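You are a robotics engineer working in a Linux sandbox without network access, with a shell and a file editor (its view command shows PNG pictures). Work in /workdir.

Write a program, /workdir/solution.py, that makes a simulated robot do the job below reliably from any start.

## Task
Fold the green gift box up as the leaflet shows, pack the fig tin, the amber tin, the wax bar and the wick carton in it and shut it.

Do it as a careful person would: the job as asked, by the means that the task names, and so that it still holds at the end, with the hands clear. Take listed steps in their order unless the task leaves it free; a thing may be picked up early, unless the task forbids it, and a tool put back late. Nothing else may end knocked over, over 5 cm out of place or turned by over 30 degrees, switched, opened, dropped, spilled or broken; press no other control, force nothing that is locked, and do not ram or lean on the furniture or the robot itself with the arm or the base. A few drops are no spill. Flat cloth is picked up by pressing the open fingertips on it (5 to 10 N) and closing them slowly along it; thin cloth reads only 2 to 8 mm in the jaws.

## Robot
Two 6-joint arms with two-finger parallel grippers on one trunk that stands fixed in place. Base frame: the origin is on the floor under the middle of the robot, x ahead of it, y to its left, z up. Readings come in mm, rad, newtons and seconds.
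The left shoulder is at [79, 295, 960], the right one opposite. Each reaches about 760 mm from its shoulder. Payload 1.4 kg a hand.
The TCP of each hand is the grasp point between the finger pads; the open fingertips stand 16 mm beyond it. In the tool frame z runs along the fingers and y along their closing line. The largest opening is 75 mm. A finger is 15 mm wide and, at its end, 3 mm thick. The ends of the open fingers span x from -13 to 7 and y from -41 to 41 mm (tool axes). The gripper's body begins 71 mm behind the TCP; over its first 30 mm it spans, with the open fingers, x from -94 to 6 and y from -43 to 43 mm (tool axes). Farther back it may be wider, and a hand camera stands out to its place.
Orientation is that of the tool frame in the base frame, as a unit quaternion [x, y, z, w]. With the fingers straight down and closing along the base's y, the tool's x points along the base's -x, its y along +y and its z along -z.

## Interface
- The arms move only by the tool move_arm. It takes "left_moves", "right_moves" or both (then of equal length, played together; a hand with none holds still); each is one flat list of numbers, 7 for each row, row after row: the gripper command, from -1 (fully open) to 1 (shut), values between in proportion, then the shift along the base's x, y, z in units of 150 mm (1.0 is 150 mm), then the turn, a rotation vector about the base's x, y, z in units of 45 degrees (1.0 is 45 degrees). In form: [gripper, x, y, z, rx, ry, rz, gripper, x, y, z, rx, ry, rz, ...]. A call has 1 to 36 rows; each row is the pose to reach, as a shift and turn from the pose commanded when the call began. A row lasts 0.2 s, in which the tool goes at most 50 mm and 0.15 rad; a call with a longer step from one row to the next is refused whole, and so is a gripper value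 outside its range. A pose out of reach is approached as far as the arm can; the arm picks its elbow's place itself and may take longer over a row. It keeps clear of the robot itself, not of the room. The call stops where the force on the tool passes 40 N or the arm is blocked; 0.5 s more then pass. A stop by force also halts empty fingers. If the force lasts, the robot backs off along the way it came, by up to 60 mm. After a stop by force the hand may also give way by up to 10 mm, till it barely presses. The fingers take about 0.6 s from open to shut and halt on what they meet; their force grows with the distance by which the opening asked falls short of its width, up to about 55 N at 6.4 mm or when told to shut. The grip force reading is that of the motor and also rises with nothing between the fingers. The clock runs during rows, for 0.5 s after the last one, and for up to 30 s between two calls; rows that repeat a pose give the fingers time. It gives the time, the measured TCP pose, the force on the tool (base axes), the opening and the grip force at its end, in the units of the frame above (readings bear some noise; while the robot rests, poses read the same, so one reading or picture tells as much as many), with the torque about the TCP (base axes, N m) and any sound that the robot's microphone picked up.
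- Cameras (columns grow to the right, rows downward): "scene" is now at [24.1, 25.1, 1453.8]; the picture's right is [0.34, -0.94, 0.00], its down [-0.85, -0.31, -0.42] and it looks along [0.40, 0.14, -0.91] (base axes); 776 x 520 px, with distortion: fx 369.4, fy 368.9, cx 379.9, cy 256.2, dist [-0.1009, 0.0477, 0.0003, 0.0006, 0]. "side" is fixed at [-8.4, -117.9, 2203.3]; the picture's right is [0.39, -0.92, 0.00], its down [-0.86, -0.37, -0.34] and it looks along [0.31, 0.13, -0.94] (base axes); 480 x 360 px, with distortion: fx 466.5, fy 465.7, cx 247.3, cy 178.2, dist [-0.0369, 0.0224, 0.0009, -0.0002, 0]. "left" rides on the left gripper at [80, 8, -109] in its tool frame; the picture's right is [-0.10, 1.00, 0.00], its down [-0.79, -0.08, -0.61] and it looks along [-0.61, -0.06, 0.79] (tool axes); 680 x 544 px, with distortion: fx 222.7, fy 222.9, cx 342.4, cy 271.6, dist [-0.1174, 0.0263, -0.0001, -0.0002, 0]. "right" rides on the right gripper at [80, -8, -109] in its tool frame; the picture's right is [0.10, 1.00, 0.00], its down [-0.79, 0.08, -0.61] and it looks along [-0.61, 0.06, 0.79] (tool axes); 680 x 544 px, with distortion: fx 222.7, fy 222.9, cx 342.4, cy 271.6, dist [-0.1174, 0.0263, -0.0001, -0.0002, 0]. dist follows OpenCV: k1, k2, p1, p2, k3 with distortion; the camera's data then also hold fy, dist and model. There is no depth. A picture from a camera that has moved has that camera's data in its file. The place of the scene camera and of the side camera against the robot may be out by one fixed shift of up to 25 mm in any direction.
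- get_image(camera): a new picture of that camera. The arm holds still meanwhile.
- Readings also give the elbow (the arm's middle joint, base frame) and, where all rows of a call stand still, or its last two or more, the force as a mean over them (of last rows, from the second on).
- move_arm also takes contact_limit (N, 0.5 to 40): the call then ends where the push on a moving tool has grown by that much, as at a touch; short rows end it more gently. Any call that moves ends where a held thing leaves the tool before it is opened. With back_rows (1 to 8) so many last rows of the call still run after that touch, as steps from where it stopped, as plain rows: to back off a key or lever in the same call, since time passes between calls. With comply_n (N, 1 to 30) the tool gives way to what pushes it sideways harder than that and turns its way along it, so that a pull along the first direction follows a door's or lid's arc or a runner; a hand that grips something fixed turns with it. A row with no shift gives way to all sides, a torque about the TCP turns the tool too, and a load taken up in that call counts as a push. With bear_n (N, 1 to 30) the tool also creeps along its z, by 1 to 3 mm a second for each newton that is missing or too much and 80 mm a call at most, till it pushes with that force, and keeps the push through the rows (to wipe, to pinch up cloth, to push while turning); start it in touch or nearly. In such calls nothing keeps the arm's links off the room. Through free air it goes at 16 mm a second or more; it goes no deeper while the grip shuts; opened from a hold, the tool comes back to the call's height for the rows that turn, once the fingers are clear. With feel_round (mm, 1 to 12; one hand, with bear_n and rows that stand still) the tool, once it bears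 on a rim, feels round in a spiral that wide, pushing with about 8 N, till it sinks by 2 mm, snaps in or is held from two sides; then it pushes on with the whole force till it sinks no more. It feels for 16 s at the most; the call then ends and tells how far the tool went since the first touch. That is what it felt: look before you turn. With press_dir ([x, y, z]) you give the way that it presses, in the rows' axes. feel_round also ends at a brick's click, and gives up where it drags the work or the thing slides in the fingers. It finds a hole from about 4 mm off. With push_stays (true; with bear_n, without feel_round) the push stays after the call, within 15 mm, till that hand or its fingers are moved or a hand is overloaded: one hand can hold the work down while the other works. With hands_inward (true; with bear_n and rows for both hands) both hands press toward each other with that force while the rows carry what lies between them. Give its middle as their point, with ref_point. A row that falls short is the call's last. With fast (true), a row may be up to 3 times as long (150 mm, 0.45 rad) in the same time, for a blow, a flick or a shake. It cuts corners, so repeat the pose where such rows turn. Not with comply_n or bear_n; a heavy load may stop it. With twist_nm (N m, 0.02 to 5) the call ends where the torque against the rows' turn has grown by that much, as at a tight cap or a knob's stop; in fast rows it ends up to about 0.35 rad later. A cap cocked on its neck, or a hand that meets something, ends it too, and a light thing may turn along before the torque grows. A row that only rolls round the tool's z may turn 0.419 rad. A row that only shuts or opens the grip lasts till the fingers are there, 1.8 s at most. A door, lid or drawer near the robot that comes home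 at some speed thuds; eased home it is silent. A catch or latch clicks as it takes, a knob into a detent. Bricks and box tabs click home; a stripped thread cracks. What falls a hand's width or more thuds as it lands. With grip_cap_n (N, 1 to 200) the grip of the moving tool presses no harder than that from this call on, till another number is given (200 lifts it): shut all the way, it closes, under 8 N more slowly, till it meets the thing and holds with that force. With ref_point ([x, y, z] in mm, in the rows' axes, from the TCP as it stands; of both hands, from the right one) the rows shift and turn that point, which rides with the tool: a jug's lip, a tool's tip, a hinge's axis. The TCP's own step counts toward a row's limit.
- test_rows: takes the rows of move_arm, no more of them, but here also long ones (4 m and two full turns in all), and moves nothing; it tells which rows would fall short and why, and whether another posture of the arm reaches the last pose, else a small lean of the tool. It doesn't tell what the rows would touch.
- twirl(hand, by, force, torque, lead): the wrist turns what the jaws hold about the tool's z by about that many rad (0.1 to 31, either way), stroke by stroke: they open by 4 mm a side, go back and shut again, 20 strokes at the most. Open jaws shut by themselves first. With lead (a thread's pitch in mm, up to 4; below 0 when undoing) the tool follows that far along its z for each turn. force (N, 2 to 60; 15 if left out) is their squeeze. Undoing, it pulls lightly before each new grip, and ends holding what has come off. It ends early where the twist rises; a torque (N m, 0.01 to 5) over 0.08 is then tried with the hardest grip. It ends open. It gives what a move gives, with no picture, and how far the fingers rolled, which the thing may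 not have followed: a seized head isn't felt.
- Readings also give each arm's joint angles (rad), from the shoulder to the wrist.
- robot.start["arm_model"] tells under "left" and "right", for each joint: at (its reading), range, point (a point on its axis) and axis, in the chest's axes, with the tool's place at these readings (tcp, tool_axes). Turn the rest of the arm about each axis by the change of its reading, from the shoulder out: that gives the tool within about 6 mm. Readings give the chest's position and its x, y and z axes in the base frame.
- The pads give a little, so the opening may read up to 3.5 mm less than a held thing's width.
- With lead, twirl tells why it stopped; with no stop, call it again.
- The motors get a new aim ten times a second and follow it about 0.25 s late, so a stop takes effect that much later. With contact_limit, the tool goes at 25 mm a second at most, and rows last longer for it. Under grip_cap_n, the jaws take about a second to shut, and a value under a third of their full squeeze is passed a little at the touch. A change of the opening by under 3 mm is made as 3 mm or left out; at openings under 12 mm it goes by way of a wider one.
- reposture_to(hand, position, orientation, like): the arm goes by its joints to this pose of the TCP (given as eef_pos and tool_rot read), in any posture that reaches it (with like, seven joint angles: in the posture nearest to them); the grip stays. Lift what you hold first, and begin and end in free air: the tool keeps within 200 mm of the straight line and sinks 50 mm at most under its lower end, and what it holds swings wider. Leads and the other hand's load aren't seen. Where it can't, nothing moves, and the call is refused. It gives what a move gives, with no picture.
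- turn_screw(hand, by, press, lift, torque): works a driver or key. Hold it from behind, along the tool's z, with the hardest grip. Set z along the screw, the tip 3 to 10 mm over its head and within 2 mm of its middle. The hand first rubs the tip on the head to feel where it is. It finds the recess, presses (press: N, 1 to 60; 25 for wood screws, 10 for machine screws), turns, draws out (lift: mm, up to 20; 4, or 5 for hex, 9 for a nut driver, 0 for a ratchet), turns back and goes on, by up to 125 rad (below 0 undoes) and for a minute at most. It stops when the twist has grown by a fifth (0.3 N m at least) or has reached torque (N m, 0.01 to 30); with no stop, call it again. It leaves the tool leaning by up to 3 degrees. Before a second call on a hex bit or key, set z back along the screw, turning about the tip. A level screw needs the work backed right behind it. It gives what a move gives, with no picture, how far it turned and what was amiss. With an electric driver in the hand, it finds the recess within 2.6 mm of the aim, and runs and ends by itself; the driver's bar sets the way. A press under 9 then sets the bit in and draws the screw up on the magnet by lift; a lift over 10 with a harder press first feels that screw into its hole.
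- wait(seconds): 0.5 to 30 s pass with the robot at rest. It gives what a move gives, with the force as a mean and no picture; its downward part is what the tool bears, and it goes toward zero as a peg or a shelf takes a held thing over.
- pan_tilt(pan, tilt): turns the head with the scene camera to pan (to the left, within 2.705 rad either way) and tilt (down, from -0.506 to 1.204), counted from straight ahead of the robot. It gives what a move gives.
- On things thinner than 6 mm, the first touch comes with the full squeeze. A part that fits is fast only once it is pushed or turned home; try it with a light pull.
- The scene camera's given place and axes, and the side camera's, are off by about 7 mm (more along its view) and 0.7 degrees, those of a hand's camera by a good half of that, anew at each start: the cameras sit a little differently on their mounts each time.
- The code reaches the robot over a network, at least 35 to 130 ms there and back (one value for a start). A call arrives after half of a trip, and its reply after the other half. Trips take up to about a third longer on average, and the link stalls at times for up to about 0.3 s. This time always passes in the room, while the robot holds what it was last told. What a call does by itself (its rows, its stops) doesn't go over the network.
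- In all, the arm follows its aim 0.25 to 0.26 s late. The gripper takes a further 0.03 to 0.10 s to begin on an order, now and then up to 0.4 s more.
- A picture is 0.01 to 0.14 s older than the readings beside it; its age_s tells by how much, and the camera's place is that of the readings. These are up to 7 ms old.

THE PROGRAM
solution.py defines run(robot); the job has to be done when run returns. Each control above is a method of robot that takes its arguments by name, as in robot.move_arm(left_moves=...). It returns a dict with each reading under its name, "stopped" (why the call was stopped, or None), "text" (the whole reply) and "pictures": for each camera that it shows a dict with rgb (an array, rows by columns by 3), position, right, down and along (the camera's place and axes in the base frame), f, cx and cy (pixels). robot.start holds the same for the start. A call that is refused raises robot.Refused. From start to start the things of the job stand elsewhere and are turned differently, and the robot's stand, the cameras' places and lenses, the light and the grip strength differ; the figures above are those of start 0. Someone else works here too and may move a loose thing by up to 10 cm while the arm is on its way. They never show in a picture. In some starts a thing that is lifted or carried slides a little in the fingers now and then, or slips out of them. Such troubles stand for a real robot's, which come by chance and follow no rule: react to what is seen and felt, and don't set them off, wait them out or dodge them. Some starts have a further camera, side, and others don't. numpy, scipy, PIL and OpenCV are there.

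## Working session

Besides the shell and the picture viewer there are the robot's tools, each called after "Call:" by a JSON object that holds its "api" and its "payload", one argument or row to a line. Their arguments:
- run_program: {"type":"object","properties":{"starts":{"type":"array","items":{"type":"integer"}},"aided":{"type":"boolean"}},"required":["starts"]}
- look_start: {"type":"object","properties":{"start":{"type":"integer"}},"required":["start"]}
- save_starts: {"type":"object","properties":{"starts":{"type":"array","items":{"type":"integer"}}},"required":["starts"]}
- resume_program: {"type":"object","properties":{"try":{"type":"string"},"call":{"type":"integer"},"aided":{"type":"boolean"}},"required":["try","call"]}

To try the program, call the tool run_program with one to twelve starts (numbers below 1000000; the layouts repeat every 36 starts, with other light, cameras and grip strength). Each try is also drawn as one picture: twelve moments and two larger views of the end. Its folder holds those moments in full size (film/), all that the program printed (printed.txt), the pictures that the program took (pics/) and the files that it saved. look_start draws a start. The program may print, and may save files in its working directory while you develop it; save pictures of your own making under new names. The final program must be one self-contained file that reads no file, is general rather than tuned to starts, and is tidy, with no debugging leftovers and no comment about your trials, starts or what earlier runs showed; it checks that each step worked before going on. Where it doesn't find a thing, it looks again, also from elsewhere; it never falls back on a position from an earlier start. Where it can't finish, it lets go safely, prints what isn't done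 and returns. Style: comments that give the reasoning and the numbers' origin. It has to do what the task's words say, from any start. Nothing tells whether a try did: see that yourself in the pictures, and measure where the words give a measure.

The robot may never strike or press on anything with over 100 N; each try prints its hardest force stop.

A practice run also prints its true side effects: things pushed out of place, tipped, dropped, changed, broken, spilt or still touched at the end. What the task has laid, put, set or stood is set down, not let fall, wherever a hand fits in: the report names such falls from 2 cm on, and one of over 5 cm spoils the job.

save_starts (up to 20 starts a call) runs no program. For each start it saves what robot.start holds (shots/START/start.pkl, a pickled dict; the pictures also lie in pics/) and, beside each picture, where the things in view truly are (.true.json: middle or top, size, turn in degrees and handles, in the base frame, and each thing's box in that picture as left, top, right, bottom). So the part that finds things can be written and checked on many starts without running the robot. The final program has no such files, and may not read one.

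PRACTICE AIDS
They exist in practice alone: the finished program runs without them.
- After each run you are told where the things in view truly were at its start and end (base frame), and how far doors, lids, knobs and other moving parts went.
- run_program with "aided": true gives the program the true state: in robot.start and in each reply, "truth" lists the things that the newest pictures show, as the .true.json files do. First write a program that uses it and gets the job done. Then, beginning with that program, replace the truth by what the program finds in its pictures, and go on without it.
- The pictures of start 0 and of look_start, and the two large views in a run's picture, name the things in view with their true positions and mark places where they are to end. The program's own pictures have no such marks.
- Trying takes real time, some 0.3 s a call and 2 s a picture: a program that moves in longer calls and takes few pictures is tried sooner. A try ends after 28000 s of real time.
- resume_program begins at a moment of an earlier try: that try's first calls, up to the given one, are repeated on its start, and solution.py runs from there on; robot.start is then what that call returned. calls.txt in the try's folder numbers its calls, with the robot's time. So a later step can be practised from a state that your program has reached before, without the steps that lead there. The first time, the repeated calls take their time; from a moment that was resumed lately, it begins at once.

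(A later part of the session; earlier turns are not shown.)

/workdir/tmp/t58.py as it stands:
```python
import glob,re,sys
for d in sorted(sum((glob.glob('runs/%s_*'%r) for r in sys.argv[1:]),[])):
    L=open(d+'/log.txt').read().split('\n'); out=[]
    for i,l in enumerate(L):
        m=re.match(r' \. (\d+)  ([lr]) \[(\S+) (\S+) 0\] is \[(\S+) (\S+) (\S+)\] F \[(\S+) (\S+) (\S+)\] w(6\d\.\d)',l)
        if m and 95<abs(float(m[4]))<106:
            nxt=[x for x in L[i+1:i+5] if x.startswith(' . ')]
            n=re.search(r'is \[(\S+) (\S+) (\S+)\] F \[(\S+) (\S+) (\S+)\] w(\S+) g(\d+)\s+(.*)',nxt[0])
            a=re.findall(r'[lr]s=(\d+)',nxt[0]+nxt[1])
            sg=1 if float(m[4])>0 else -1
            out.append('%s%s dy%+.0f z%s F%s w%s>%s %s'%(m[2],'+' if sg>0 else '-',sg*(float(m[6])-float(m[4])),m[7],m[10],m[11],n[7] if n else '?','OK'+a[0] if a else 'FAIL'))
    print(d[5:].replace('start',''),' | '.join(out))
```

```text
truly, at the end (base frame, mm): green gift box middle [305.0, 94.0, 741.0], turned -174.0 degrees; fig tin middle [262.0, 119.0, 752.0], turned 178.0 degrees; green gift box inside top [306.0, 93.0, 742.0], turned -174.0 degrees; amber tin middle [267.0, 60.0, 752.0], turned -124.0 degrees; wax bar middle [351.0, 100.0, 751.0], turned 96.0 degrees; wick carton middle [310.0, 95.0, 751.0], turned -84.0 degrees; green gift box wall top middle [298.0, 157.0, 790.0], turned to 85.5 degrees (shut 90.0, open 0.0); green gift box left front ear middle [355.0, 163.0, 765.0], turned to 89.6 degrees (shut 90.0, open 0.0); green gift box front wall middle [298.0, 160.0, 766.0], turned to 89.4 degrees (shut 90.0, open 0.0); green gift box inner wall middle [299.0, 154.0, 766.0], turned to 93.6 degrees (shut 90.0, open 0.0); green gift box lid flap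 middle [299.0, 150.0, 766.0], turned to 85.5 degrees (shut 90.0, open 0.0); green gift box left lid wing middle [386.0, 100.0, 770.0], turned to 95.2 degrees (shut 90.0, open 0.0); green gift box left side middle [391.0, 104.0, 766.0], turned to 91.0 degrees (shut 90.0, open 0.0); green gift box lid middle [306.0, 88.0, 788.0], turned to 94.2 degrees (shut 90.0, open 0.0); green gift box right front ear middle [242.0, 150.0, 765.0], turned to 89.6 degrees (shut 90.0, open 0.0); green gift box left back ear middle [371.0, 38.0, 765.0], turned to 89.5 degrees (shut 90.0, open 0.0)
truly, parts that move: green gift box right side turns from 90 (shut) to 0 (open) degrees: 0 at the start, 0 to 160.3 on the way, 90.2 at the end; green gift box left back ear turns from 90 (shut) to 0 (open) degrees: 0 at the start, -75 to 170.4 on the way, 89.5 at the end; green gift box right back ear turns from 90 (shut) to 0 (open) degrees: 0 at the start, -73 to 170.4 on the way, 89.5 at the end; green gift box right front ear turns from 90 (shut) to 0 (open) degrees: -0 at the start, -73 to 172 on the way, 89.6 at the end; green gift box left side turns from 90 (shut) to 0 (open) degrees: 0 at the start, 0 to 160.7 on the way, 91 at the end; green gift box left lid wing turns from 90 (shut) to 0 (open) degrees: 0 at the start, 0 to 172 on the way, 95.2 at the end; green gift box back wall turns from 90 (shut) to 0 (open) degrees: -0 at the start, -0.4 to 90.6 on the way, 87.6 at the end; green gift box front wall turns from 90 (shut) to 0 (open) degrees: -0 at the start, -0 to 90.6 on the way, 89.4 at the end
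pack the amber tin: the amber tin is not where it was
pack the amber tin: the amber tin is not where it was

start 217: the program ran to its end; ended at 873 s after 452 calls; force stops 1, the hardest at 40 N; side effects: gift fig on the floor; picture: runs/125_start217/film.png
truly, at the start (base frame, mm): green gift box middle [501.0, 145.0, 741.0], turned 93.0 degrees; fig tin middle [377.0, -121.0, 749.0], turned 73.0 degrees; green gift box inside top [499.0, 145.0, 742.0], turned 93.0 degrees; amber tin middle [640.0, -79.0, 749.0], turned 173.0 degrees; wax bar middle [594.0, 451.0, 749.0], turned 24.0 degrees; wick carton middle [465.0, 368.0, 749.0], turned -61.0 degrees; slat thirty of the second blind middle [262.0, 755.0, 944.0], turned to 0.0 degrees (shut -45.0, open 35.0); slat twenty-nine of the second blind middle [262.0, 755.0, 989.0], turned to 0.0 degrees (shut -45.0, open 35.0); slat thirty-one of the second blind middle [262.0, 755.0, 899.0], turned to 0.0 degrees (shut -45.0, open 35.0); slat twenty-eight of the second blind middle [262.0, 755.0, 1035.0], turned to 0.0 degrees (shut -45.0, open 35.0); slat thirty-two of the second blind middle [262.0, 755.0, 854.0], turned to 0.0 degrees (shut -45.0, open 35.0); slat twenty-seven of the second blind middle [262.0, 755.0, 1080.0], turned to 0.0 degrees (shut -45.0, open 35.0); slat thirty-three of the second blind middle [262.0, 755.0, 809.0], turned to 0.0 degrees (shut -45.0, open 35.0); green gift box left lid wing middle [327.0, 36.0, 741.0], turned to 0.0 degrees (shut 90.0, open 0.0); slat twenty-six of the second blind middle [262.0, 755.0, 1125.0], turned to 0.0 degrees (shut -45.0, open 35.0); slat thirty-four of the second blind middle [262.0, 755.0, 763.0], turned to 0.0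 degrees (shut -45.0, open 35.0)
truly, at the end (base frame, mm): green gift box middle [161.0, 418.0, 72.0], turned -12.0 degrees; fig tin middle [123.0, 430.0, 9.0], turned 10.0 degrees; green gift box inside top [160.0, 416.0, 72.0], turned -12.0 degrees; amber tin middle [597.0, -159.0, 749.0], turned 169.0 degrees; wax bar middle [594.0, 451.0, 749.0], turned 24.0 degrees; wick carton middle [465.0, 368.0, 749.0], turned -61.0 degrees; slat twenty-eight of the second blind middle [262.0, 755.0, 1035.0], turned to 0.0 degrees (shut -45.0, open 35.0); slat thirty of the second blind middle [262.0, 755.0, 944.0], turned to 0.0 degrees (shut -45.0, open 35.0); slat twenty-seven of the second blind middle [262.0, 755.0, 1080.0], turned to 0.0 degrees (shut -45.0, open 35.0); slat thirty-one of the second blind middle [262.0, 755.0, 899.0], turned to 0.0 degrees (shut -45.0, open 35.0); slat twenty-six of the second blind middle [262.0, 755.0, 1125.0], turned to 0.0 degrees (shut -45.0, open 35.0); slat thirty-two of the second blind middle [262.0, 755.0, 854.0], turned to 0.0 degrees (shut -45.0, open 35.0); slat thirty-three of the second blind middle [262.0, 755.0, 809.0], turned to 0.0 degrees (shut -45.0, open 35.0)
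truly, parts that move: slat thirty of the second blind turns from -45 (shut) to 35 (open) degrees: 0 at the start, 0 to 0 on the way, 0 at the end; slat twenty-nine of the second blind turns from -45 (shut) to 35 (open) degrees: 0 at the start, 0 to 0 on the way, 0 at the end; slat thirty-one of the second blind turns from -45 (shut) to 35 (open) degrees: 0 at the start, 0 to 0 on the way, 0 at the end; slat twenty-eight of the second blind turns from -45 (shut) to 35 (open) degrees: 0 at the start, 0 to 0 on the way, 0 at the end; slat thirty-two of the second blind turns from -45 (shut) to 35 (open) degrees: 0 at the start, 0 to 0 on the way, 0 at the end; slat twenty-seven of the second blind turns from -45 (shut) to 35 (open) degrees: 0 at the start, 0 to 0 on the way, 0 at the end; slat thirty-three of the second blind turns from -45 (shut) to 35 (open) degrees: 0 at the start, 0 to 0 on the way, 0 at the end; green gift box left lid wing turns from 90 (shut) to 0 (open) degrees: 0 at the start, 0 to 172 on the way, 95.8 at the end
fold the right side: stopped in row 8 (left hand): the force on the tool passed its limit at 40 N (the readings are from after the stop); the commanded pose is now the measured one
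pack the fig tin: the box is not as expected
pack the amber tin: the box is not as expected

start 93: the program ran to its end; ended at 800 s after 423 calls; force stops 0; side effects: none; picture: runs/125_start93/film.png
truly, at the start (base frame, mm): green gift box middle [395.0, 61.0, 741.0], turned -103.0 degrees; fig tin middle [237.0, -218.0, 749.0], turned 19.0 degrees; green gift box inside top [397.0, 60.0, 743.0], turned -103.0 degrees; amber tin middle [344.0, -295.0, 749.0], turned 112.0 degrees; wax bar middle [299.0, 271.0, 749.0], turned 77.0 degrees; wick carton middle [402.0, 316.0, 749.0], turned -119.0 degrees; green gift box wall top middle [281.0, 87.0, 741.0], turned to 0.0 degrees (shut 90.0, open 0.0); green gift box front wall middle [307.0, 81.0, 741.0], turned to -0.0 degrees (shut 90.0, open 0.0); green gift box inner wall middle [255.0, 93.0, 741.0], turned to 0.0 degrees (shut 90.0, open 0.0); green gift box left front ear middle [331.0, 189.0, 741.0], turned to -0.0 degrees (shut 90.0, open 0.0); green gift box left side middle [420.0, 168.0, 741.0], turned to -0.0 degrees (shut 90.0, open 0.0); green gift box right front ear middle [281.0, -26.0, 741.0], turned to 0.0 degrees (shut 90.0, open 0.0); green gift box right side middle [370.0, -47.0, 741.0], turned to -0.0 degrees (shut 90.0, open 0.0); green gift box back wall middle [483.0, 40.0, 741.0], turned to 0.0 degrees (shut 90.0, open 0.0); green gift box left back ear middle [507.0, 148.0, 741.0], turned to 0.0 degrees (shut 90.0, open 0.0); green gift box right back ear middle [457.0, -67.0, 741.0], turned to 0.0 degrees (shut 90.0, open 0.0)
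truly, at the end (base frame, mm): green gift box middle [304.0, 45.0, 741.0], turned -172.0 degrees; fig tin middle [260.0, 65.0, 752.0], turned 35.0 degrees; green gift box inside top [305.0, 44.0, 742.0], turned -172.0 degrees; amber tin middle [269.0, 10.0, 752.0], turned -151.0 degrees; wax bar middle [352.0, 54.0, 751.0], turned -83.0 degrees; wick carton middle [310.0, 46.0, 751.0], turned 97.0 degrees; green gift box wall top middle [296.0, 108.0, 790.0], turned to 83.4 degrees (shut 90.0, open 0.0); green gift box left front ear middle [353.0, 115.0, 766.0], turned to 89.6 degrees (shut 90.0, open 0.0); green gift box front wall middle [296.0, 111.0, 766.0], turned to 89.5 degrees (shut 90.0, open 0.0); green gift box inner wall middle [296.0, 105.0, 767.0], turned to 95.7 degrees (shut 90.0, open 0.0); green gift box lid flap middle [297.0, 101.0, 765.0], turned to 85.4 degrees (shut 90.0, open 0.0); green gift box right front ear middle [240.0, 100.0, 765.0], turned to 89.6 degrees (shut 90.0, open 0.0); green gift box left side middle [390.0, 57.0, 766.0], turned to 89.6 degrees (shut 90.0, open 0.0); green gift box left lid wing middle [385.0, 52.0, 769.0], turned to 94.7 degrees (shut 90.0, open 0.0); green gift box lid middle [305.0, 39.0, 788.0], turned to 94.4 degrees (shut 90.0, open 0.0); green gift box back wall middle [313.0, -21.0, 766.0], turned to 87.6 degrees (shut 90.0, open 0.0)
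truly, parts that move: green gift box wall top turns from 90 (shut) to 0 (open) degrees: 0 at the start, 0 to 91.2 on the way, 83.4 at the end; green gift box front wall turns from 90 (shut) to 0 (open) degrees: -0 at the start, -0 to 90.6 on the way, 89.5 at the end; green gift box inner wall turns from 90 (shut) to 0 (open) degrees: 0 at the start, 0 to 109.1 on the way, 95.7 at the end; green gift box left front ear turns from 90 (shut) to 0 (open) degrees: -0 at the start, -67.3 to 172 on the way, 89.6 at the end; green gift box left side turns from 90 (shut) to 0 (open) degrees: -0 at the start, -0 to 159.4 on the way, 89.6 at the end; green gift box right front ear turns from 90 (shut) to 0 (open) degrees: 0 at the start, -72.6 to 171.9 on the way, 89.6 at the end; green gift box right side turns from 90 (shut) to 0 (open) degrees: -0 at the start, -0 to 160.1 on the way, 91.5 at the end; green gift box back wall turns from 90 (shut) to 0 (open) degrees: 0 at the start, -0.6 to 90.6 on the way, 87.6 at the end
put the wick carton aside: the wick carton is not between the fingers

start 102: the program ran to its end; ended at 756 s after 412 calls; force stops 0; side effects: none; picture: runs/125_start102/film.png
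truly, at the start (base frame, mm): green gift box middle [367.0, 93.0, 741.0], turned -104.0 degrees; fig tin middle [348.0, -173.0, 749.0], turned -103.0 degrees; green gift box inside top [368.0, 92.0, 742.0], turned -104.0 degrees; amber tin middle [411.0, -255.0, 749.0], turned -124.0 degrees; wax bar middle [328.0, 340.0, 749.0], turned -132.0 degrees; wick carton middle [509.0, 308.0, 749.0], turned 108.0 degrees; green gift box left front ear middle [305.0, 222.0, 741.0], turned to -0.0 degrees (shut 90.0, open 0.0); green gift box left side middle [394.0, 200.0, 741.0], turned to -0.0 degrees (shut 90.0, open 0.0); green gift box right side middle [340.0, -15.0, 741.0], turned to -0.0 degrees (shut 90.0, open 0.0); green gift box right back ear middle [426.0, -36.0, 741.0], turned to 0.0 degrees (shut 90.0, open 0.0); green gift box front wall middle [279.0, 115.0, 741.0], turned to -0.0 degrees (shut 90.0, open 0.0); green gift box right front ear middle [251.0, 8.0, 741.0], turned to -0.0 degrees (shut 90.0, open 0.0); green gift box wall top middle [253.0, 121.0, 741.0], turned to -0.0 degrees (shut 90.0, open 0.0); green gift box inner wall middle [227.0, 128.0, 741.0], turned to -0.0 degrees (shut 90.0, open 0.0); green gift box left back ear middle [480.0, 178.0, 741.0], turned to 0.0 degrees (shut 90.0, open 0.0); green gift box back wall middle [454.0, 71.0, 741.0], turned to -0.0 degrees (shut 90.0, open 0.0)
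truly, at the end (base frame, mm): green gift box middle [348.0, 32.0, 741.0], turned -167.0 degrees; fig tin middle [303.0, 49.0, 752.0], turned 6.0 degrees; green gift box inside top [348.0, 31.0, 742.0], turned -167.0 degrees; amber tin middle [316.0, -8.0, 752.0], turned -26.0 degrees; wax bar middle [396.0, 42.0, 751.0], turned 103.0 degrees; wick carton middle [355.0, 33.0, 751.0], turned 103.0 degrees; green gift box wall top middle [334.0, 94.0, 790.0], turned to 88.5 degrees (shut 90.0, open 0.0); green gift box left front ear middle [390.0, 106.0, 766.0], turned to 89.6 degrees (shut 90.0, open 0.0); green gift box front wall middle [333.0, 97.0, 766.0], turned to 89.4 degrees (shut 90.0, open 0.0); green gift box inner wall middle [335.0, 91.0, 766.0], turned to 90.7 degrees (shut 90.0, open 0.0); green gift box lid flap middle [336.0, 87.0, 769.0], turned to 86.9 degrees (shut 90.0, open 0.0); green gift box right front ear middle [279.0, 81.0, 765.0], turned to 89.6 degrees (shut 90.0, open 0.0); green gift box left lid wing middle [427.0, 47.0, 771.0], turned to 95.6 degrees (shut 90.0, open 0.0); green gift box left side middle [432.0, 51.0, 766.0], turned to 89.5 degrees (shut 90.0, open 0.0); green gift box lid middle [349.0, 26.0, 789.0], turned to 92.9 degrees (shut 90.0, open 0.0); green gift box back wall middle [363.0, -33.0, 766.0], turned to 87.5 degrees (shut 90.0, open 0.0)
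truly, parts that move: green gift box left front ear turns from 90 (shut) to 0 (open) degrees: -0 at the start, -35.5 to 172 on the way, 89.6 at the end; green gift box left side turns from 90 (shut) to 0 (open) degrees: -0 at the start, -0 to 150.3 on the way, 89.5 at the end; green gift box right side turns from 90 (shut) to 0 (open) degrees: -0 at the start, -0 to 156.8 on the way, 91.5 at the end; green gift box right back ear turns from 90 (shut) to 0 (open) degrees: 0 at the start, -58.9 to 172 on the way, 90.7 at the end; green gift box front wall turns from 90 (shut) to 0 (open) degrees: -0 at the start, -0 to 90.6 on the way, 89.4 at the end; green gift box right front ear turns from 90 (shut) to 0 (open) degrees: -0 at the start, -58.9 to 172 on the way, 89.6 at the end; green gift box wall top turns from 90 (shut) to 0 (open) degrees: -0 at the start, -0 to 101.2 on the way, 88.5 at the end; green gift box inner wall turns from 90 (shut) to 0 (open) degrees: -0 at the start, -0 to 110.2 on the way, 90.7 at the end

start 80: the program ran to its end; ended at 820 s after 434 calls; force stops 0; side effects: none; picture: runs/125_start80/film.png
truly, at the start (base frame, mm): green gift box middle [397.0, -114.0, 741.0], turned -101.0 degrees; fig tin middle [461.0, -307.0, 749.0], turned 156.0 degrees; green gift box inside top [399.0, -115.0, 742.0], turned -101.0 degrees; amber tin middle [269.0, -334.0, 749.0], turned 68.0 degrees; wax bar middle [468.0, 130.0, 749.0], turned 54.0 degrees; wick carton middle [256.0, 108.0, 749.0], turned 127.0 degrees; green gift box left front ear middle [328.0, 11.0, 741.0], turned to -0.0 degrees (shut 90.0, open 0.0); green gift box inner wall middle [256.0, -87.0, 741.0], turned to -0.0 degrees (shut 90.0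, open 0.0); green gift box wall top middle [282.0, -92.0, 741.0], turned to -0.0 degrees (shut 90.0, open 0.0); green gift box front wall middle [309.0, -97.0, 741.0], turned to -0.0 degrees (shut 90.0, open 0.0); green gift box right front ear middle [286.0, -205.0, 741.0], turned to -0.0 degrees (shut 90.0, open 0.0); green gift box right side middle [376.0, -223.0, 741.0], turned to -0.0 degrees (shut 90.0, open 0.0); green gift box left side middle [418.0, -6.0, 741.0], turned to -0.0 degrees (shut 90.0, open 0.0); green gift box right back ear middle [464.0, -240.0, 741.0], turned to 0.0 degrees (shut 90.0, open 0.0); green gift box left back ear middle [506.0, -23.0, 741.0], turned to 0.0 degrees (shut 90.0, open 0.0); green gift box back wall middle [486.0, -132.0, 741.0], turned to -0.0 degrees (shut 90.0, open 0.0)
truly, at the end (base frame, mm): green gift box middle [357.0, 25.0, 741.0], turned -178.0 degrees; fig tin middle [315.0, 48.0, 752.0], turned -125.0 degrees; green gift box inside top [357.0, 24.0, 742.0], turned -178.0 degrees; amber tin middle [318.0, -9.0, 752.0], turned 83.0 degrees; wax bar middle [405.0, 26.0, 751.0], turned -88.0 degrees; wick carton middle [362.0, 23.0, 751.0], turned -87.0 degrees; green gift box wall top middle [354.0, 88.0, 790.0], turned to 89.7 degrees (shut 90.0, open 0.0); green gift box front wall middle [354.0, 91.0, 766.0], turned to 89.4 degrees (shut 90.0, open 0.0); green gift box inner wall middle [354.0, 85.0, 766.0], turned to 89.4 degrees (shut 90.0, open 0.0); green gift box lid flap middle [354.0, 81.0, 767.0], turned to 86.3 degrees (shut 90.0, open 0.0); green gift box left front ear middle [411.0, 90.0, 766.0], turned to 89.6 degrees (shut 90.0, open 0.0); green gift box right front ear middle [298.0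, 86.0, 765.0], turned to 89.6 degrees (shut 90.0, open 0.0); green gift box back wall middle [360.0, -41.0, 766.0], turned to 87.6 degrees (shut 90.0, open 0.0); green gift box right back ear middle [300.0, -40.0, 765.0], turned to 90.0 degrees (shut 90.0, open 0.0); green gift box left back ear middle [419.0, -35.0, 766.0], turned to 89.7 degrees (shut 90.0, open 0.0); green gift box lid middle [357.0, 19.0, 789.0], turned to 93.4 degrees (shut 90.0, open 0.0)
truly, parts that move: green gift box left front ear turns from 90 (shut) to 0 (open) degrees: -0 at the start, -72 to 171.7 on the way, 89.6 at the end; green gift box inner wall turns from 90 (shut) to 0 (open) degrees: -0 at the start, -0 to 98.2 on the way, 89.4 at the end; green gift box wall top turns from 90 (shut) to 0 (open) degrees: -0 at the start, -0 to 100.6 on the way, 89.7 at the end; green gift box front wall turns from 90 (shut) to 0 (open) degrees: -0 at the start, -0.1 to 90.6 on the way, 89.4 at the end; green gift box right front ear turns from 90 (shut) to 0 (open) degrees: -0 at the start, -72.4 to 170.3 on the way, 89.6 at the end; green gift box right side turns from 90 (shut) to 0 (open) degrees: -0 at the start, -0 to 160.1 on the way, 91.5 at the end; green gift box left side turns from 90 (shut) to 0 (open) degrees: -0 at the start, -0 to 160.2 on the way, 89.5 at the end; green gift box right back ear turns from 90 (shut) to 0 (open) degrees: 0 at the start, -72.4 to 171 on the way, 90 at the end

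start 113: the program ran to its end; ended at 782 s after 412 calls; force stops 0; side effects: none; picture: runs/125_start113/film.png
truly, at the start (base frame, mm): green gift box middle [393.0, 10.0, 741.0], turned -87.0 degrees; fig tin middle [394.0, -256.0, 749.0], turned -8.0 degrees; green gift box inside top [394.0, 10.0, 742.0], turned -87.0 degrees; amber tin middle [289.0, -238.0, 749.0], turned 72.0 degrees; wax bar middle [336.0, 375.0, 749.0], turned -24.0 degrees; wick carton middle [324.0, 214.0, 749.0], turned -25.0 degrees; green gift box right front ear middle [307.0, -106.0, 741.0], turned to -0.0 degrees (shut 90.0, open 0.0); green gift box right side middle [399.0, -101.0, 741.0], turned to -0.0 degrees (shut 90.0, open 0.0); green gift box front wall middle [303.0, 5.0, 741.0], turned to -0.0 degrees (shut 90.0, open 0.0); green gift box wall top middle [276.0, 3.0, 741.0], turned to -0.0 degrees (shut 90.0, open 0.0); green gift box left side middle [387.0, 120.0, 741.0], turned to -0.0 degrees (shut 90.0, open 0.0); green gift box inner wall middle [249.0, 2.0, 741.0], turned to -0.0 degrees (shut 90.0, open 0.0); green gift box left front ear middle [295.0, 115.0, 741.0], turned to -0.0 degrees (shut 90.0, open 0.0); green gift box left back ear middle [476.0, 125.0, 741.0], turned to 0.0 degrees (shut 90.0, open 0.0); green gift box right back ear middle [488.0, -96.0, 741.0], turned to 0.0 degrees (shut 90.0, open 0.0); green gift box back wall middle [483.0, 14.0, 741.0], turned to -0.0 degrees (shut 90.0, open 0.0)
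truly, at the end (base frame, mm): green gift box middle [355.0, 52.0, 741.0], turned -176.0 degrees; fig tin middle [313.0, 76.0, 752.0], turned -22.0 degrees; green gift box inside top [356.0, 51.0, 742.0], turned -176.0 degrees; amber tin middle [318.0, 17.0, 752.0], turned -116.0 degrees; wax bar middle [403.0, 56.0, 751.0], turned -86.0 degrees; wick carton middle [360.0, 49.0, 751.0], turned -86.0 degrees; green gift box wall top middle [352.0, 115.0, 790.0], turned to 88.8 degrees (shut 90.0, open 0.0); green gift box front wall middle [351.0, 118.0, 766.0], turned to 89.4 degrees (shut 90.0, open 0.0); green gift box inner wall middle [352.0, 112.0, 766.0], turned to 90.4 degrees (shut 90.0, open 0.0); green gift box left front ear middle [408.0, 119.0, 765.0], turned to 89.6 degrees (shut 90.0, open 0.0); green gift box lid flap middle [352.0, 108.0, 766.0], turned to 85.7 degrees (shut 90.0, open 0.0); green gift box right front ear middle [295.0, 111.0, 765.0], turned to 89.6 degrees (shut 90.0, open 0.0); green gift box lid middle [356.0, 46.0, 788.0], turned to 94.1 degrees (shut 90.0, open 0.0); green gift box left lid wing middle [436.0, 53.0, 770.0], turned to 94.4 degrees (shut 90.0, open 0.0); green gift box left side middle [442.0, 58.0, 766.0], turned to 89.9 degrees (shut 90.0, open 0.0); green gift box back wall middle [360.0, -14.0, 766.0], turned to 87.6 degrees (shut 90.0, open 0.0)
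truly, parts that move: green gift box right front ear turns from 90 (shut) to 0 (open) degrees: -0 at the start, -52 to 170.2 on the way, 89.6 at the end; green gift box right side turns from 90 (shut) to 0 (open) degrees: -0 at the start, -0 to 154.9 on the way, 91.5 at the end; green gift box front wall turns from 90 (shut) to 0 (open) degrees: -0 at the start, -0 to 90.6 on the way, 89.4 at the end; green gift box wall top turns from 90 (shut) to 0 (open) degrees: -0 at the start, -0.1 to 101.1 on the way, 88.8 at the end; green gift box left side turns from 90 (shut) to 0 (open) degrees: -0 at the start, -0 to 160.3 on the way, 89.9 at the end; green gift box inner wall turns from 90 (shut) to 0 (open) degrees: -0 at the start, -0.1 to 97.7 on the way, 90.4 at the end; green gift box left front ear turns from 90 (shut) to 0 (open) degrees: -0 at the start, -73.5 to 172 on the way, 89.6 at the end; green gift box left back ear turns from 90 (shut) to 0 (open) degrees: 0 at the start, -73.4 to 172 on the way, 89.4 at the end

start 81: the program ran to its end; ended at 879 s after 457 calls; force stops 0; side effects: none; picture: runs/125_start81/film.png
truly, at the start (base frame, mm): green gift box middle [320.0, -16.0, 741.0], turned -79.0 degrees; fig tin middle [387.0, -310.0, 749.0], turned 9.0 degrees; green gift box inside top [322.0, -16.0, 742.0], turned -79.0 degrees; amber tin middle [301.0, -214.0, 749.0], turned -139.0 degrees; wax bar middle [428.0, 227.0, 749.0], turned -132.0 degrees; wick carton middle [261.0, 250.0, 749.0], turned -155.0 degrees; green gift box left side middle [300.0, 93.0, 741.0], turned to -0.0 degrees (shut 90.0, open 0.0); green gift box left back ear middle [387.0, 109.0, 741.0], turned to 0.0 degrees (shut 90.0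, open 0.0); green gift box left front ear middle [209.0, 75.0, 741.0], turned to -0.0 degrees (shut 90.0, open 0.0); green gift box right side middle [341.0, -125.0, 741.0], turned to 0.0 degrees (shut 90.0, open 0.0); green gift box back wall middle [409.0, 1.0, 741.0], turned to -0.0 degrees (shut 90.0, open 0.0); green gift box right front ear middle [250.0, -142.0, 741.0], turned to -0.0 degrees (shut 90.0, open 0.0); green gift box left lid wing middle [477.0, 116.0, 741.0], turned to 0.0 degrees (shut 90.0, open 0.0); green gift box front wall middle [232.0, -33.0, 741.0], turned to -0.0 degrees (shut 90.0, open 0.0); green gift box right back ear middle [428.0, -108.0, 741.0], turned to 0.0 degrees (shut 90.0, open 0.0); green gift box wall top middle [205.0, -38.0, 741.0], turned to -0.0 degrees (shut 90.0, open 0.0)
truly, at the end (base frame, mm): green gift box middle [361.0, 14.0, 741.0], turned -180.0 degrees; fig tin middle [320.0, 37.0, 752.0], turned 96.0 degrees; green gift box inside top [361.0, 13.0, 742.0], turned -180.0 degrees; amber tin middle [321.0, -19.0, 752.0], turned -112.0 degrees; wax bar middle [410.0, 14.0, 751.0], turned -89.0 degrees; wick carton middle [367.0, 16.0, 751.0], turned 91.0 degrees; green gift box wall top middle [361.0, 77.0, 790.0], turned to 87.7 degrees (shut 90.0, open 0.0); green gift box front wall middle [361.0, 80.0, 766.0], turned to 89.4 degrees (shut 90.0, open 0.0); green gift box inner wall middle [361.0, 74.0, 766.0], turned to 91.5 degrees (shut 90.0, open 0.0); green gift box left front ear middle [418.0, 77.0, 766.0], turned to 89.6 degrees (shut 90.0, open 0.0); green gift box lid flap middle [361.0, 70.0, 765.0], turned to 85.4 degrees (shut 90.0, open 0.0); green gift box right front ear middle [304.0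, 77.0, 765.0], turned to 89.6 degrees (shut 90.0, open 0.0); green gift box back wall middle [361.0, -52.0, 766.0], turned to 87.6 degrees (shut 90.0, open 0.0); green gift box right back ear middle [301.0, -48.0, 765.0], turned to 90.0 degrees (shut 90.0, open 0.0); green gift box lid middle [361.0, 8.0, 788.0], turned to 94.3 degrees (shut 90.0, open 0.0); green gift box left back ear middle [421.0, -48.0, 765.0], turned to 89.9 degrees (shut 90.0, open 0.0)
truly, parts that move: green gift box left side turns from 90 (shut) to 0 (open) degrees: -0 at the start, -0 to 154.3 on the way, 89.1 at the end; green gift box left back ear turns from 90 (shut) to 0 (open) degrees: 0 at the start, -50 to 171.8 on the way, 89.9 at the end; green gift box left front ear turns from 90 (shut) to 0 (open) degrees: -0 at the start, -50.1 to 172 on the way, 89.6 at the end; green gift box right side turns from 90 (shut) to 0 (open) degrees: 0 at the start, 0 to 160.1 on the way, 90.3 at the end; green gift box back wall turns from 90 (shut) to 0 (open) degrees: -0 at the start, -0.4 to 90.6 on the way, 87.6 at the end; green gift box right front ear turns from 90 (shut) to 0 (open) degrees: -0 at the start, -72.4 to 171.1 on the way, 89.6 at the end; green gift box left lid wing turns from 90 (shut) to 0 (open) degrees: 0 at the start, 0 to 172 on the way, 94.7 at the end; green gift box front wall turns from 90 (shut) to 0 (open) degrees: -0 at the start, -0 to 90.6 on the way, 89.4 at the end

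start 82: the program ran to its end; ended at 851 s after 453 calls; force stops 0; side effects: none; picture: runs/125_start82/film.png
truly, at the start (base frame, mm): green gift box middle [457.0, 58.0, 741.0], turned -80.0 degrees; fig tin middle [488.0, -224.0, 749.0], turned 65.0 degrees; green gift box inside top [459.0, 58.0, 742.0], turned -80.0 degrees; amber tin middle [647.0, -113.0, 749.0], turned 134.0 degrees; wax bar middle [417.0, 336.0, 749.0], turned -176.0 degrees; wick carton middle [320.0, 345.0, 749.0], turned -124.0 degrees; green gift box left front ear middle [347.0, 149.0, 741.0], turned to -0.0 degrees (shut 90.0, open 0.0); green gift box left side middle [437.0, 166.0, 741.0], turned to -0.0 degrees (shut 90.0, open 0.0); green gift box front wall middle [369.0, 41.0, 741.0], turned to -0.0 degrees (shut 90.0, open 0.0); green gift box wall top middle [342.0, 36.0, 741.0], turned to -0.0 degrees (shut 90.0, open 0.0); green gift box inner wall middle [316.0, 31.0, 741.0], turned to -0.0 degrees (shut 90.0, open 0.0); green gift box left back ear middle [525.0, 182.0, 741.0], turned to 0.0 degrees (shut 90.0, open 0.0); green gift box back wall middle [546.0, 74.0, 741.0], turned to -0.0 degrees (shut 90.0, open 0.0); green gift box left lid wing middle [615.0, 189.0, 741.0], turned to 0.0 degrees (shut 90.0, open 0.0); green gift box right front ear middle [387.0, -68.0, 741.0], turned to -0.0 degrees (shut 90.0, open 0.0); green gift box right side middle [477.0, -51.0, 741.0], turned to -0.0 degrees (shut 90.0, open 0.0)
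truly, at the end (base frame, mm): green gift box middle [333.0, 108.0, 741.0], turned -174.0 degrees; fig tin middle [290.0, 128.0, 752.0], turned 149.0 degrees; green gift box inside top [334.0, 107.0, 742.0], turned -174.0 degrees; amber tin middle [295.0, 72.0, 752.0], turned -158.0 degrees; wax bar middle [381.0, 114.0, 751.0], turned 96.0 degrees; wick carton middle [339.0, 108.0, 751.0], turned 96.0 degrees; green gift box wall top middle [327.0, 171.0, 790.0], turned to 84.6 degrees (shut 90.0, open 0.0); green gift box left front ear middle [384.0, 177.0, 766.0], turned to 89.6 degrees (shut 90.0, open 0.0); green gift box front wall middle [327.0, 174.0, 766.0], turned to 89.4 degrees (shut 90.0, open 0.0); green gift box lid flap middle [328.0, 164.0, 768.0], turned to 86.7 degrees (shut 90.0, open 0.0); green gift box inner wall middle [328.0, 168.0, 766.0], turned to 94.5 degrees (shut 90.0, open 0.0); green gift box lid middle [334.0, 102.0, 789.0], turned to 93.1 degrees (shut 90.0, open 0.0); green gift box right front ear middle [271.0, 165.0, 765.0], turned to 89.6 degrees (shut 90.0, open 0.0); green gift box left lid wing middle [414.0, 113.0, 771.0], turned to 96.1 degrees (shut 90.0, open 0.0); green gift box left side middle [419.0, 117.0, 766.0], turned to 89.6 degrees (shut 90.0, open 0.0); green gift box right lid wing middle [253.0, 97.0, 771.0], turned to 94.7 degrees (shut 90.0, open 0.0)
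truly, parts that move: green gift box left front ear turns from 90 (shut) to 0 (open) degrees: -0 at the start, -24.9 to 170.9 on the way, 89.6 at the end; green gift box left side turns from 90 (shut) to 0 (open) degrees: -0 at the start, -0 to 149.6 on the way, 89.6 at the end; green gift box front wall turns from 90 (shut) to 0 (open) degrees: -0 at the start, -0.4 to 90.6 on the way, 89.4 at the end; green gift box wall top turns from 90 (shut) to 0 (open) degrees: -0 at the start, -0.2 to 98.4 on the way, 84.6 at the end; green gift box inner wall turns from 90 (shut) to 0 (open) degrees: -0 at the start, -0.1 to 109.5 on the way, 94.5 at the end; green gift box left back ear turns from 90 (shut) to 0 (open) degrees: 0 at the start, -25.2 to 171.1 on the way, 89.8 at the end; green gift box back wall turns from 90 (shut) to 0 (open) degrees: -0 at the start, -0.5 to 90.6 on the way, 87.5 at the end; green gift box left lid wing turns from 90 (shut) to 0 (open) degrees: 0 at the start, 0 to 172 on the way, 96.1 at the end

start 83: the program ran to its end; ended at 786 s after 420 calls; force stops 0; side effects: none; picture: runs/125_start83/film.png
truly, at the start (base frame, mm): green gift box middle [379.0, 67.0, 741.0], turned -103.0 degrees; fig tin middle [268.0, -127.0, 749.0], turned 0.0 degrees; green gift box inside top [381.0, 67.0, 742.0], turned -103.0 degrees; amber tin middle [564.0, -144.0, 749.0], turned 18.0 degrees; wax bar middle [340.0, 470.0, 749.0], turned 93.0 degrees; wick carton middle [289.0, 317.0, 749.0], turned 162.0 degrees; green gift box right side middle [355.0, -41.0, 741.0], turned to -0.0 degrees (shut 90.0, open 0.0); green gift box right front ear middle [265.0, -20.0, 741.0], turned to -0.0 degrees (shut 90.0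, open 0.0); green gift box right back ear middle [442.0, -60.0, 741.0], turned to 0.0 degrees (shut 90.0, open 0.0); green gift box left front ear middle [313.0, 195.0, 741.0], turned to -0.0 degrees (shut 90.0, open 0.0); green gift box left side middle [403.0, 175.0, 741.0], turned to -0.0 degrees (shut 90.0, open 0.0); green gift box front wall middle [291.0, 87.0, 741.0], turned to -0.0 degrees (shut 90.0, open 0.0); green gift box wall top middle [265.0, 93.0, 741.0], turned to -0.0 degrees (shut 90.0, open 0.0); green gift box back wall middle [467.0, 48.0, 741.0], turned to -0.0 degrees (shut 90.0, open 0.0); green gift box inner wall middle [239.0, 99.0, 741.0], turned to -0.0 degrees (shut 90.0, open 0.0); green gift box right lid wing middle [532.0, -69.0, 741.0], turned to 0.0 degrees (shut 90.0, open 0.0)
truly, at the end (base frame, mm): green gift box middle [333.0, 95.0, 741.0], turned -173.0 degrees; fig tin middle [290.0, 120.0, 752.0], turned 142.0 degrees; green gift box inside top [333.0, 94.0, 742.0], turned -173.0 degrees; amber tin middle [297.0, 62.0, 752.0], turned 102.0 degrees; wax bar middle [382.0, 102.0, 751.0], turned -83.0 degrees; wick carton middle [340.0, 96.0, 751.0], turned 97.0 degrees; green gift box wall top middle [326.0, 158.0, 790.0], turned to 87.4 degrees (shut 90.0, open 0.0); green gift box left front ear middle [383.0, 165.0, 766.0], turned to 89.6 degrees (shut 90.0, open 0.0); green gift box front wall middle [325.0, 161.0, 766.0], turned to 89.4 degrees (shut 90.0, open 0.0); green gift box lid flap middle [327.0, 151.0, 769.0], turned to 86.9 degrees (shut 90.0, open 0.0); green gift box inner wall middle [326.0, 155.0, 766.0], turned to 91.8 degrees (shut 90.0, open 0.0); green gift box lid middle [334.0, 89.0, 789.0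], turned to 92.9 degrees (shut 90.0, open 0.0); green gift box right front ear middle [270.0, 151.0, 765.0], turned to 89.6 degrees (shut 90.0, open 0.0); green gift box left lid wing middle [414.0, 102.0, 771.0], turned to 95.4 degrees (shut 90.0, open 0.0); green gift box left side middle [419.0, 106.0, 766.0], turned to 89.5 degrees (shut 90.0, open 0.0); green gift box right lid wing middle [254.0, 83.0, 771.0], turned to 95.3 degrees (shut 90.0, open 0.0)
truly, parts that move: green gift box right side turns from 90 (shut) to 0 (open) degrees: -0 at the start, -0 to 160.2 on the way, 91.5 at the end; green gift box right front ear turns from 90 (shut) to 0 (open) degrees: -0 at the start, -72.9 to 172 on the way, 89.6 at the end; green gift box right back ear turns from 90 (shut) to 0 (open) degrees: 0 at the start, -72.9 to 171.1 on the way, 90.3 at the end; green gift box left front ear turns from 90 (shut) to 0 (open) degrees: -0 at the start, -52 to 172 on the way, 89.6 at the end; green gift box left side turns from 90 (shut) to 0 (open) degrees: -0 at the start, -0 to 154.7 on the way, 89.5 at the end; green gift box front wall turns from 90 (shut) to 0 (open) degrees: -0 at the start, -0 to 90.6 on the way, 89.4 at the end; green gift box wall top turns from 90 (shut) to 0 (open) degrees: -0 at the start, -0 to 99.6 on the way, 87.4 at the end; green gift box back wall turns from 90 (shut) to 0 (open) degrees: -0 at the start, -0.4 to 90.6 on the way, 87.5 at the end

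start 84: the program ran to its end; ended at 749 s after 394 calls; force stops 0; side effects: none; picture: runs/125_start84/film.png
truly, at the start (base frame, mm): green gift box middle [306.0, 8.0, 741.0], turned -80.0 degrees; fig tin middle [417.0, -335.0, 749.0], turned 17.0 degrees; green gift box inside top [307.0, 8.0, 742.0], turned -80.0 degrees; amber tin middle [316.0, -292.0, 749.0], turned 132.0 degrees; wax bar middle [323.0, 257.0, 749.0], turned 58.0 degrees; wick carton middle [495.0, 284.0, 749.0], turned 50.0 degrees; green gift box left side middle [286.0, 117.0, 741.0], turned to 0.0 degrees (shut 90.0, open 0.0); green gift box left back ear middle [374.0, 132.0, 741.0], turned to 0.0 degrees (shut 90.0, open 0.0); green gift box right side middle [325.0, -101.0, 741.0], turned to -0.0 degrees (shut 90.0, open 0.0); green gift box left front ear middle [196.0, 100.0, 741.0], turned to -0.0 degrees (shut 90.0, open 0.0); green gift box back wall middle [394.0, 24.0, 741.0], turned to -0.0 degrees (shut 90.0, open 0.0); green gift box right back ear middle [413.0, -85.0, 741.0], turned to 0.0 degrees (shut 90.0, open 0.0); green gift box right front ear middle [235.0, -117.0, 741.0], turned to -0.0 degrees (shut 90.0, open 0.0); green gift box left lid wing middle [464.0, 138.0, 741.0], turned to 0.0 degrees (shut 90.0, open 0.0); green gift box front wall middle [217.0, -8.0, 741.0], turned to -0.0 degrees (shut 90.0, open 0.0); green gift box wall top middle [190.0, -13.0, 741.0], turned to -0.0 degrees (shut 90.0, open 0.0)
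truly, at the end (base frame, mm): green gift box middle [372.0, 22.0, 741.0], turned -178.0 degrees; fig tin middle [330.0, 45.0, 752.0], turned 2.0 degrees; green gift box inside top [372.0, 20.0, 742.0], turned -178.0 degrees; amber tin middle [333.0, -10.0, 752.0], turned 142.0 degrees; wax bar middle [420.0, 23.0, 751.0], turned -88.0 degrees; wick carton middle [377.0, 22.0, 751.0], turned -88.0 degrees; green gift box wall top middle [370.0, 85.0, 790.0], turned to 89.4 degrees (shut 90.0, open 0.0); green gift box front wall middle [370.0, 87.0, 766.0], turned to 89.4 degrees (shut 90.0, open 0.0); green gift box inner wall middle [370.0, 81.0, 766.0], turned to 89.7 degrees (shut 90.0, open 0.0); green gift box lid flap middle [370.0, 77.0, 765.0], turned to 85.2 degrees (shut 90.0, open 0.0); green gift box right front ear middle [313.0, 82.0, 765.0], turned to 89.6 degrees (shut 90.0, open 0.0); green gift box left front ear middle [427.0, 87.0, 766.0], turned to 89.6 degrees (shut 90.0, open 0.0); green gift box back wall middle [375.0, -45.0, 766.0], turned to 87.6 degrees (shut 90.0, open 0.0); green gift box right back ear middle [316.0, -44.0, 765.0], turned to 89.6 degrees (shut 90.0, open 0.0); green gift box left back ear middle [434.0, -39.0, 765.0], turned to 89.6 degrees (shut 90.0, open 0.0); green gift box lid middle [372.0, 15.0, 787.0], turned to 94.5 degrees (shut 90.0, open 0.0)
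truly, parts that move: green gift box left side turns from 90 (shut) to 0 (open) degrees: 0 at the start, 0 to 160.8 on the way, 89.7 at the end; green gift box left back ear turns from 90 (shut) to 0 (open) degrees: 0 at the start, -74.9 to 170.6 on the way, 89.6 at the end; green gift box right side turns from 90 (shut) to 0 (open) degrees: -0 at the start, -0 to 160 on the way, 91.5 at the end; green gift box left front ear turns from 90 (shut) to 0 (open) degrees: -0 at the start, -74.9 to 172 on the way, 89.6 at the end; green gift box back wall turns from 90 (shut) to 0 (open) degrees: -0 at the start, -0.1 to 90.6 on the way, 87.6 at the end; green gift box right back ear turns from 90 (shut) to 0 (open) degrees: 0 at the start, -72.2 to 171.2 on the way, 89.6 at the end; green gift box right front ear turns from 90 (shut) to 0 (open) degrees: -0 at the start, -72.2 to 172 on the way, 89.6 at the end; green gift box left lid wing turns from 90 (shut) to 0 (open) degrees: 0 at the start, 0 to 172 on the way, 94.6 at the end
```

```bash
cd /workdir; ./R 125 300 | cut -c1-330; python tmp/t58.py 125 | cut -c1-400
```

```text
== runs/125_start102 END OK
FINAL fw=89 wt=88 iw=91 bw=88 rw=95 l=93 lw=96 f=87 [-27 -40 11] [32 -40 11] [1 49 10] [1 7 10] calls 412 1566s
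== runs/125_start103 END OK
BLOCKED the amber tin is not where it was; TRY pack the amber tin 1 call 347; BLOCKED the amber tin is not where it was; TRY pack the amber tin 2 call 354; TRY pack the amber tin 3 call 368; 
FINAL lw=95 bw=88 fw=89 rw=95 wt=86 iw=94 l=94 f=86 [-29 -40 11] [30 -41 11] [-1 46 10] [-0 5 10] calls 446 1721s
== runs/125_start106 END Unfinished could not fold the right side
BLOCKED the right side lies too flat for a finger to get under it; TRY fold the right side 1 call 51; BLOCKED the right side lies too flat for a finger to get under it; TRY fold the right side 2 call 69; BLOCKED stopped in row 4 (right hand): the force on the tool passed it; TRY fold the right side 
FINAL rw=0 bw=-0 l=0 iw=0 wt=0 fw=0 f=0 lw=0 [172 -245 8] [241 -204 8] [-303 -30 8] [-201 -117 8] calls 149 530s
== runs/125_start113 END OK
FINAL fw=89 wt=89 iw=90 bw=88 rw=95 lw=94 l=94 f=86 [-27 -40 11] [32 -39 11] [-1 48 10] [3 5 10] calls 412 1617s
== runs/125_start142 END OK
BLOCKED the right side lies too flat for a finger to get under it; TRY fold the right side 1 call 51; BLOCKED the right side lies too flat for a finger to get under it; TRY fold the right side 2 call 69; BLOCKED the right side lies too flat for a finger to get under it; TRY fold the right side 3 cal
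FINAL iw=91 wt=88 fw=89 rw=93 bw=88 l=95 lw=95 f=85 [-25 -43 11] [33 -41 11] [-1 46 10] [0 4 10] calls 548 1951s
== runs/125_start217 END Unfinished the box is not to be seen, or not in any state that is known
BLOCKED stopped in row 8 (left hand): the force on the tool passed its; TRY fold the right side 1 call 31; BLOCKED the box is not as expected; TRY pack the fig tin 1 call 401; BLOCKED the box is not as expected; 
FINAL lw=96 f=55 l=-1 bw=22 rw=94 fw=89 wt=88 iw=92 [4 40 -63] [-474 -546 677] [122 -417 677] [14 -308 677] calls 452 1738s
== runs/125_start80 END OK
FINAL iw=89 wt=90 fw=89 bw=88 lw=95 l=93 rw=96 f=86 [-24 -41 11] [33 -40 11] [1 48 10] [2 5 10] calls 434 1664s
== runs/125_start81 END OK
TRY pack the wick carton 1 call 402; 
FINAL bw=88 lw=95 fw=89 wt=88 iw=92 rw=93 l=94 f=85 [-23 -41 11] [33 -40 11] [0 49 10] [-2 6 10] calls 457 1786s
== runs/125_start82 END OK
FINAL fw=89 wt=85 iw=94 bw=88 lw=96 l=93 f=87 rw=95 [-24 -41 11] [32 -42 11] [-1 48 10] [1 6 10] calls 453 1679s
== runs/125_start83 END OK
FINAL fw=89 wt=87 bw=88 iw=92 rw=95 l=93 lw=95 f=87 [-30 -40 11] [28 -40 11] [-1 49 10] [-0 7 10] calls 420 1664s
== runs/125_start84 END OK
FINAL bw=88 lw=95 fw=89 wt=89 rw=94 l=94 iw=90 f=85 [-24 -41 11] [31 -40 11] [1 48 10] [0 5 10] calls 394 1615s
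== runs/125_start93 END OK
BLOCKED the wick carton is not between the fingers; TRY put the wick carton aside 1 call 135; 
FINAL wt=83 fw=90 iw=96 bw=88 lw=95 l=94 rw=95 f=85 [-26 -41 11] [30 -40 11] [-2 49 10] [-0 6 10] calls 423 1702s
125_102 l+ dy+0 z-3 F21 w65.7>44.4 OK13 | r- dy+1 z-3 F24 w65.1>41.1 OK12
125_103 l+ dy+2 z-1 F23 w66.8>46.8 OK14 | r- dy+3 z-2 F24 w66.0>56.8 OK38
125_106 r- dy+6 z-3 F26 w65.5>62.9 FAIL | r- dy+7 z-3 F26 w62.9>31.3 FAIL | r- dy+7 z-3 F27 w66.1>62.6 FAIL | r- dy+8 z-3 F26 w62.6>36.0 FAIL | r- dy+6 z-3 F26 w65.8>63.2 FAIL | r- dy+7 z-3 F25 w63.2>35.4 FAIL | r- dy+7 z-3 F25 w65.5>62.9 FAIL | r- dy+9 z-3 F26 w62.9>8.1 FAIL | r- dy+7 z-4 F25 w66.4>59.4 FAIL | r- dy+5 z-3 F25 w66.1>62.9 OK6 | r- dy+6 z-3 F26 w62.9>38.3 OK6
125_113 l+ dy+2 z-2 F23 w65.3>43.2 OK13 | r- dy-0 z-4 F22 w66.3>46.2 OK13
125_142 r- dy+6 z-4 F25 w65.0>62.0 FAIL | r- dy+6 z-4 F25 w62.0>31.6 FAIL | r- dy+7 z-3 F25 w64.2>62.2 FAIL | r- dy+7 z-4 F24 w62.2>27.8 FAIL | r- dy+10 z-4 F25 w64.8>60.4 FAIL | r- dy+8 z-4 F25 w60.4>26.2 FAIL | r- dy+7 z-4 F25 w64.8>63.2 FAIL | r- dy+8 z-4 F25 w63.2>29.6 FAIL | r- dy+6 z-4 F27 w65.2>62.2 FAIL | r- dy+7 z-4 F25 w62.2>31.8 FAIL | r- dy+5 z-3 F24 w65.2>64.8 OK2 | r- dy+5 z-3 F24 w6
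125_217 l- dy+2 z-2 F22 w66.0>58.3 OK14 | l+ dy+4 z-1 F24 w66.7>58.1 OK38
125_80 r- dy+2 z-2 F24 w65.9>53.4 OK36 | l+ dy+2 z-2 F24 w65.8>49.3 OK14
125_81 r- dy+2 z-2 F23 w65.5>56.5 OK38 | l+ dy+0 z-5 F22 w66.1>29.8 OK12
125_82 l+ dy+1 z-4 F22 w65.9>49.0 OK14 | r- dy+5 z-0 F24 w65.9>57.6 OK38
125_83 l- dy+3 z-3 F23 w65.3>44.6 OK13 | l+ dy+1 z-4 F23 w66.0>46.2 OK13
125_84 r- dy+1 z-2 F24 w65.5>52.6 OK36 | l+ dy+2 z-2 F24 w65.5>41.3 OK12
125_93 l+ dy+2 z-0 F25 w66.2>49.5 OK14 | r- dy+2 z-1 F24 w65.1>41.4 OK13
```

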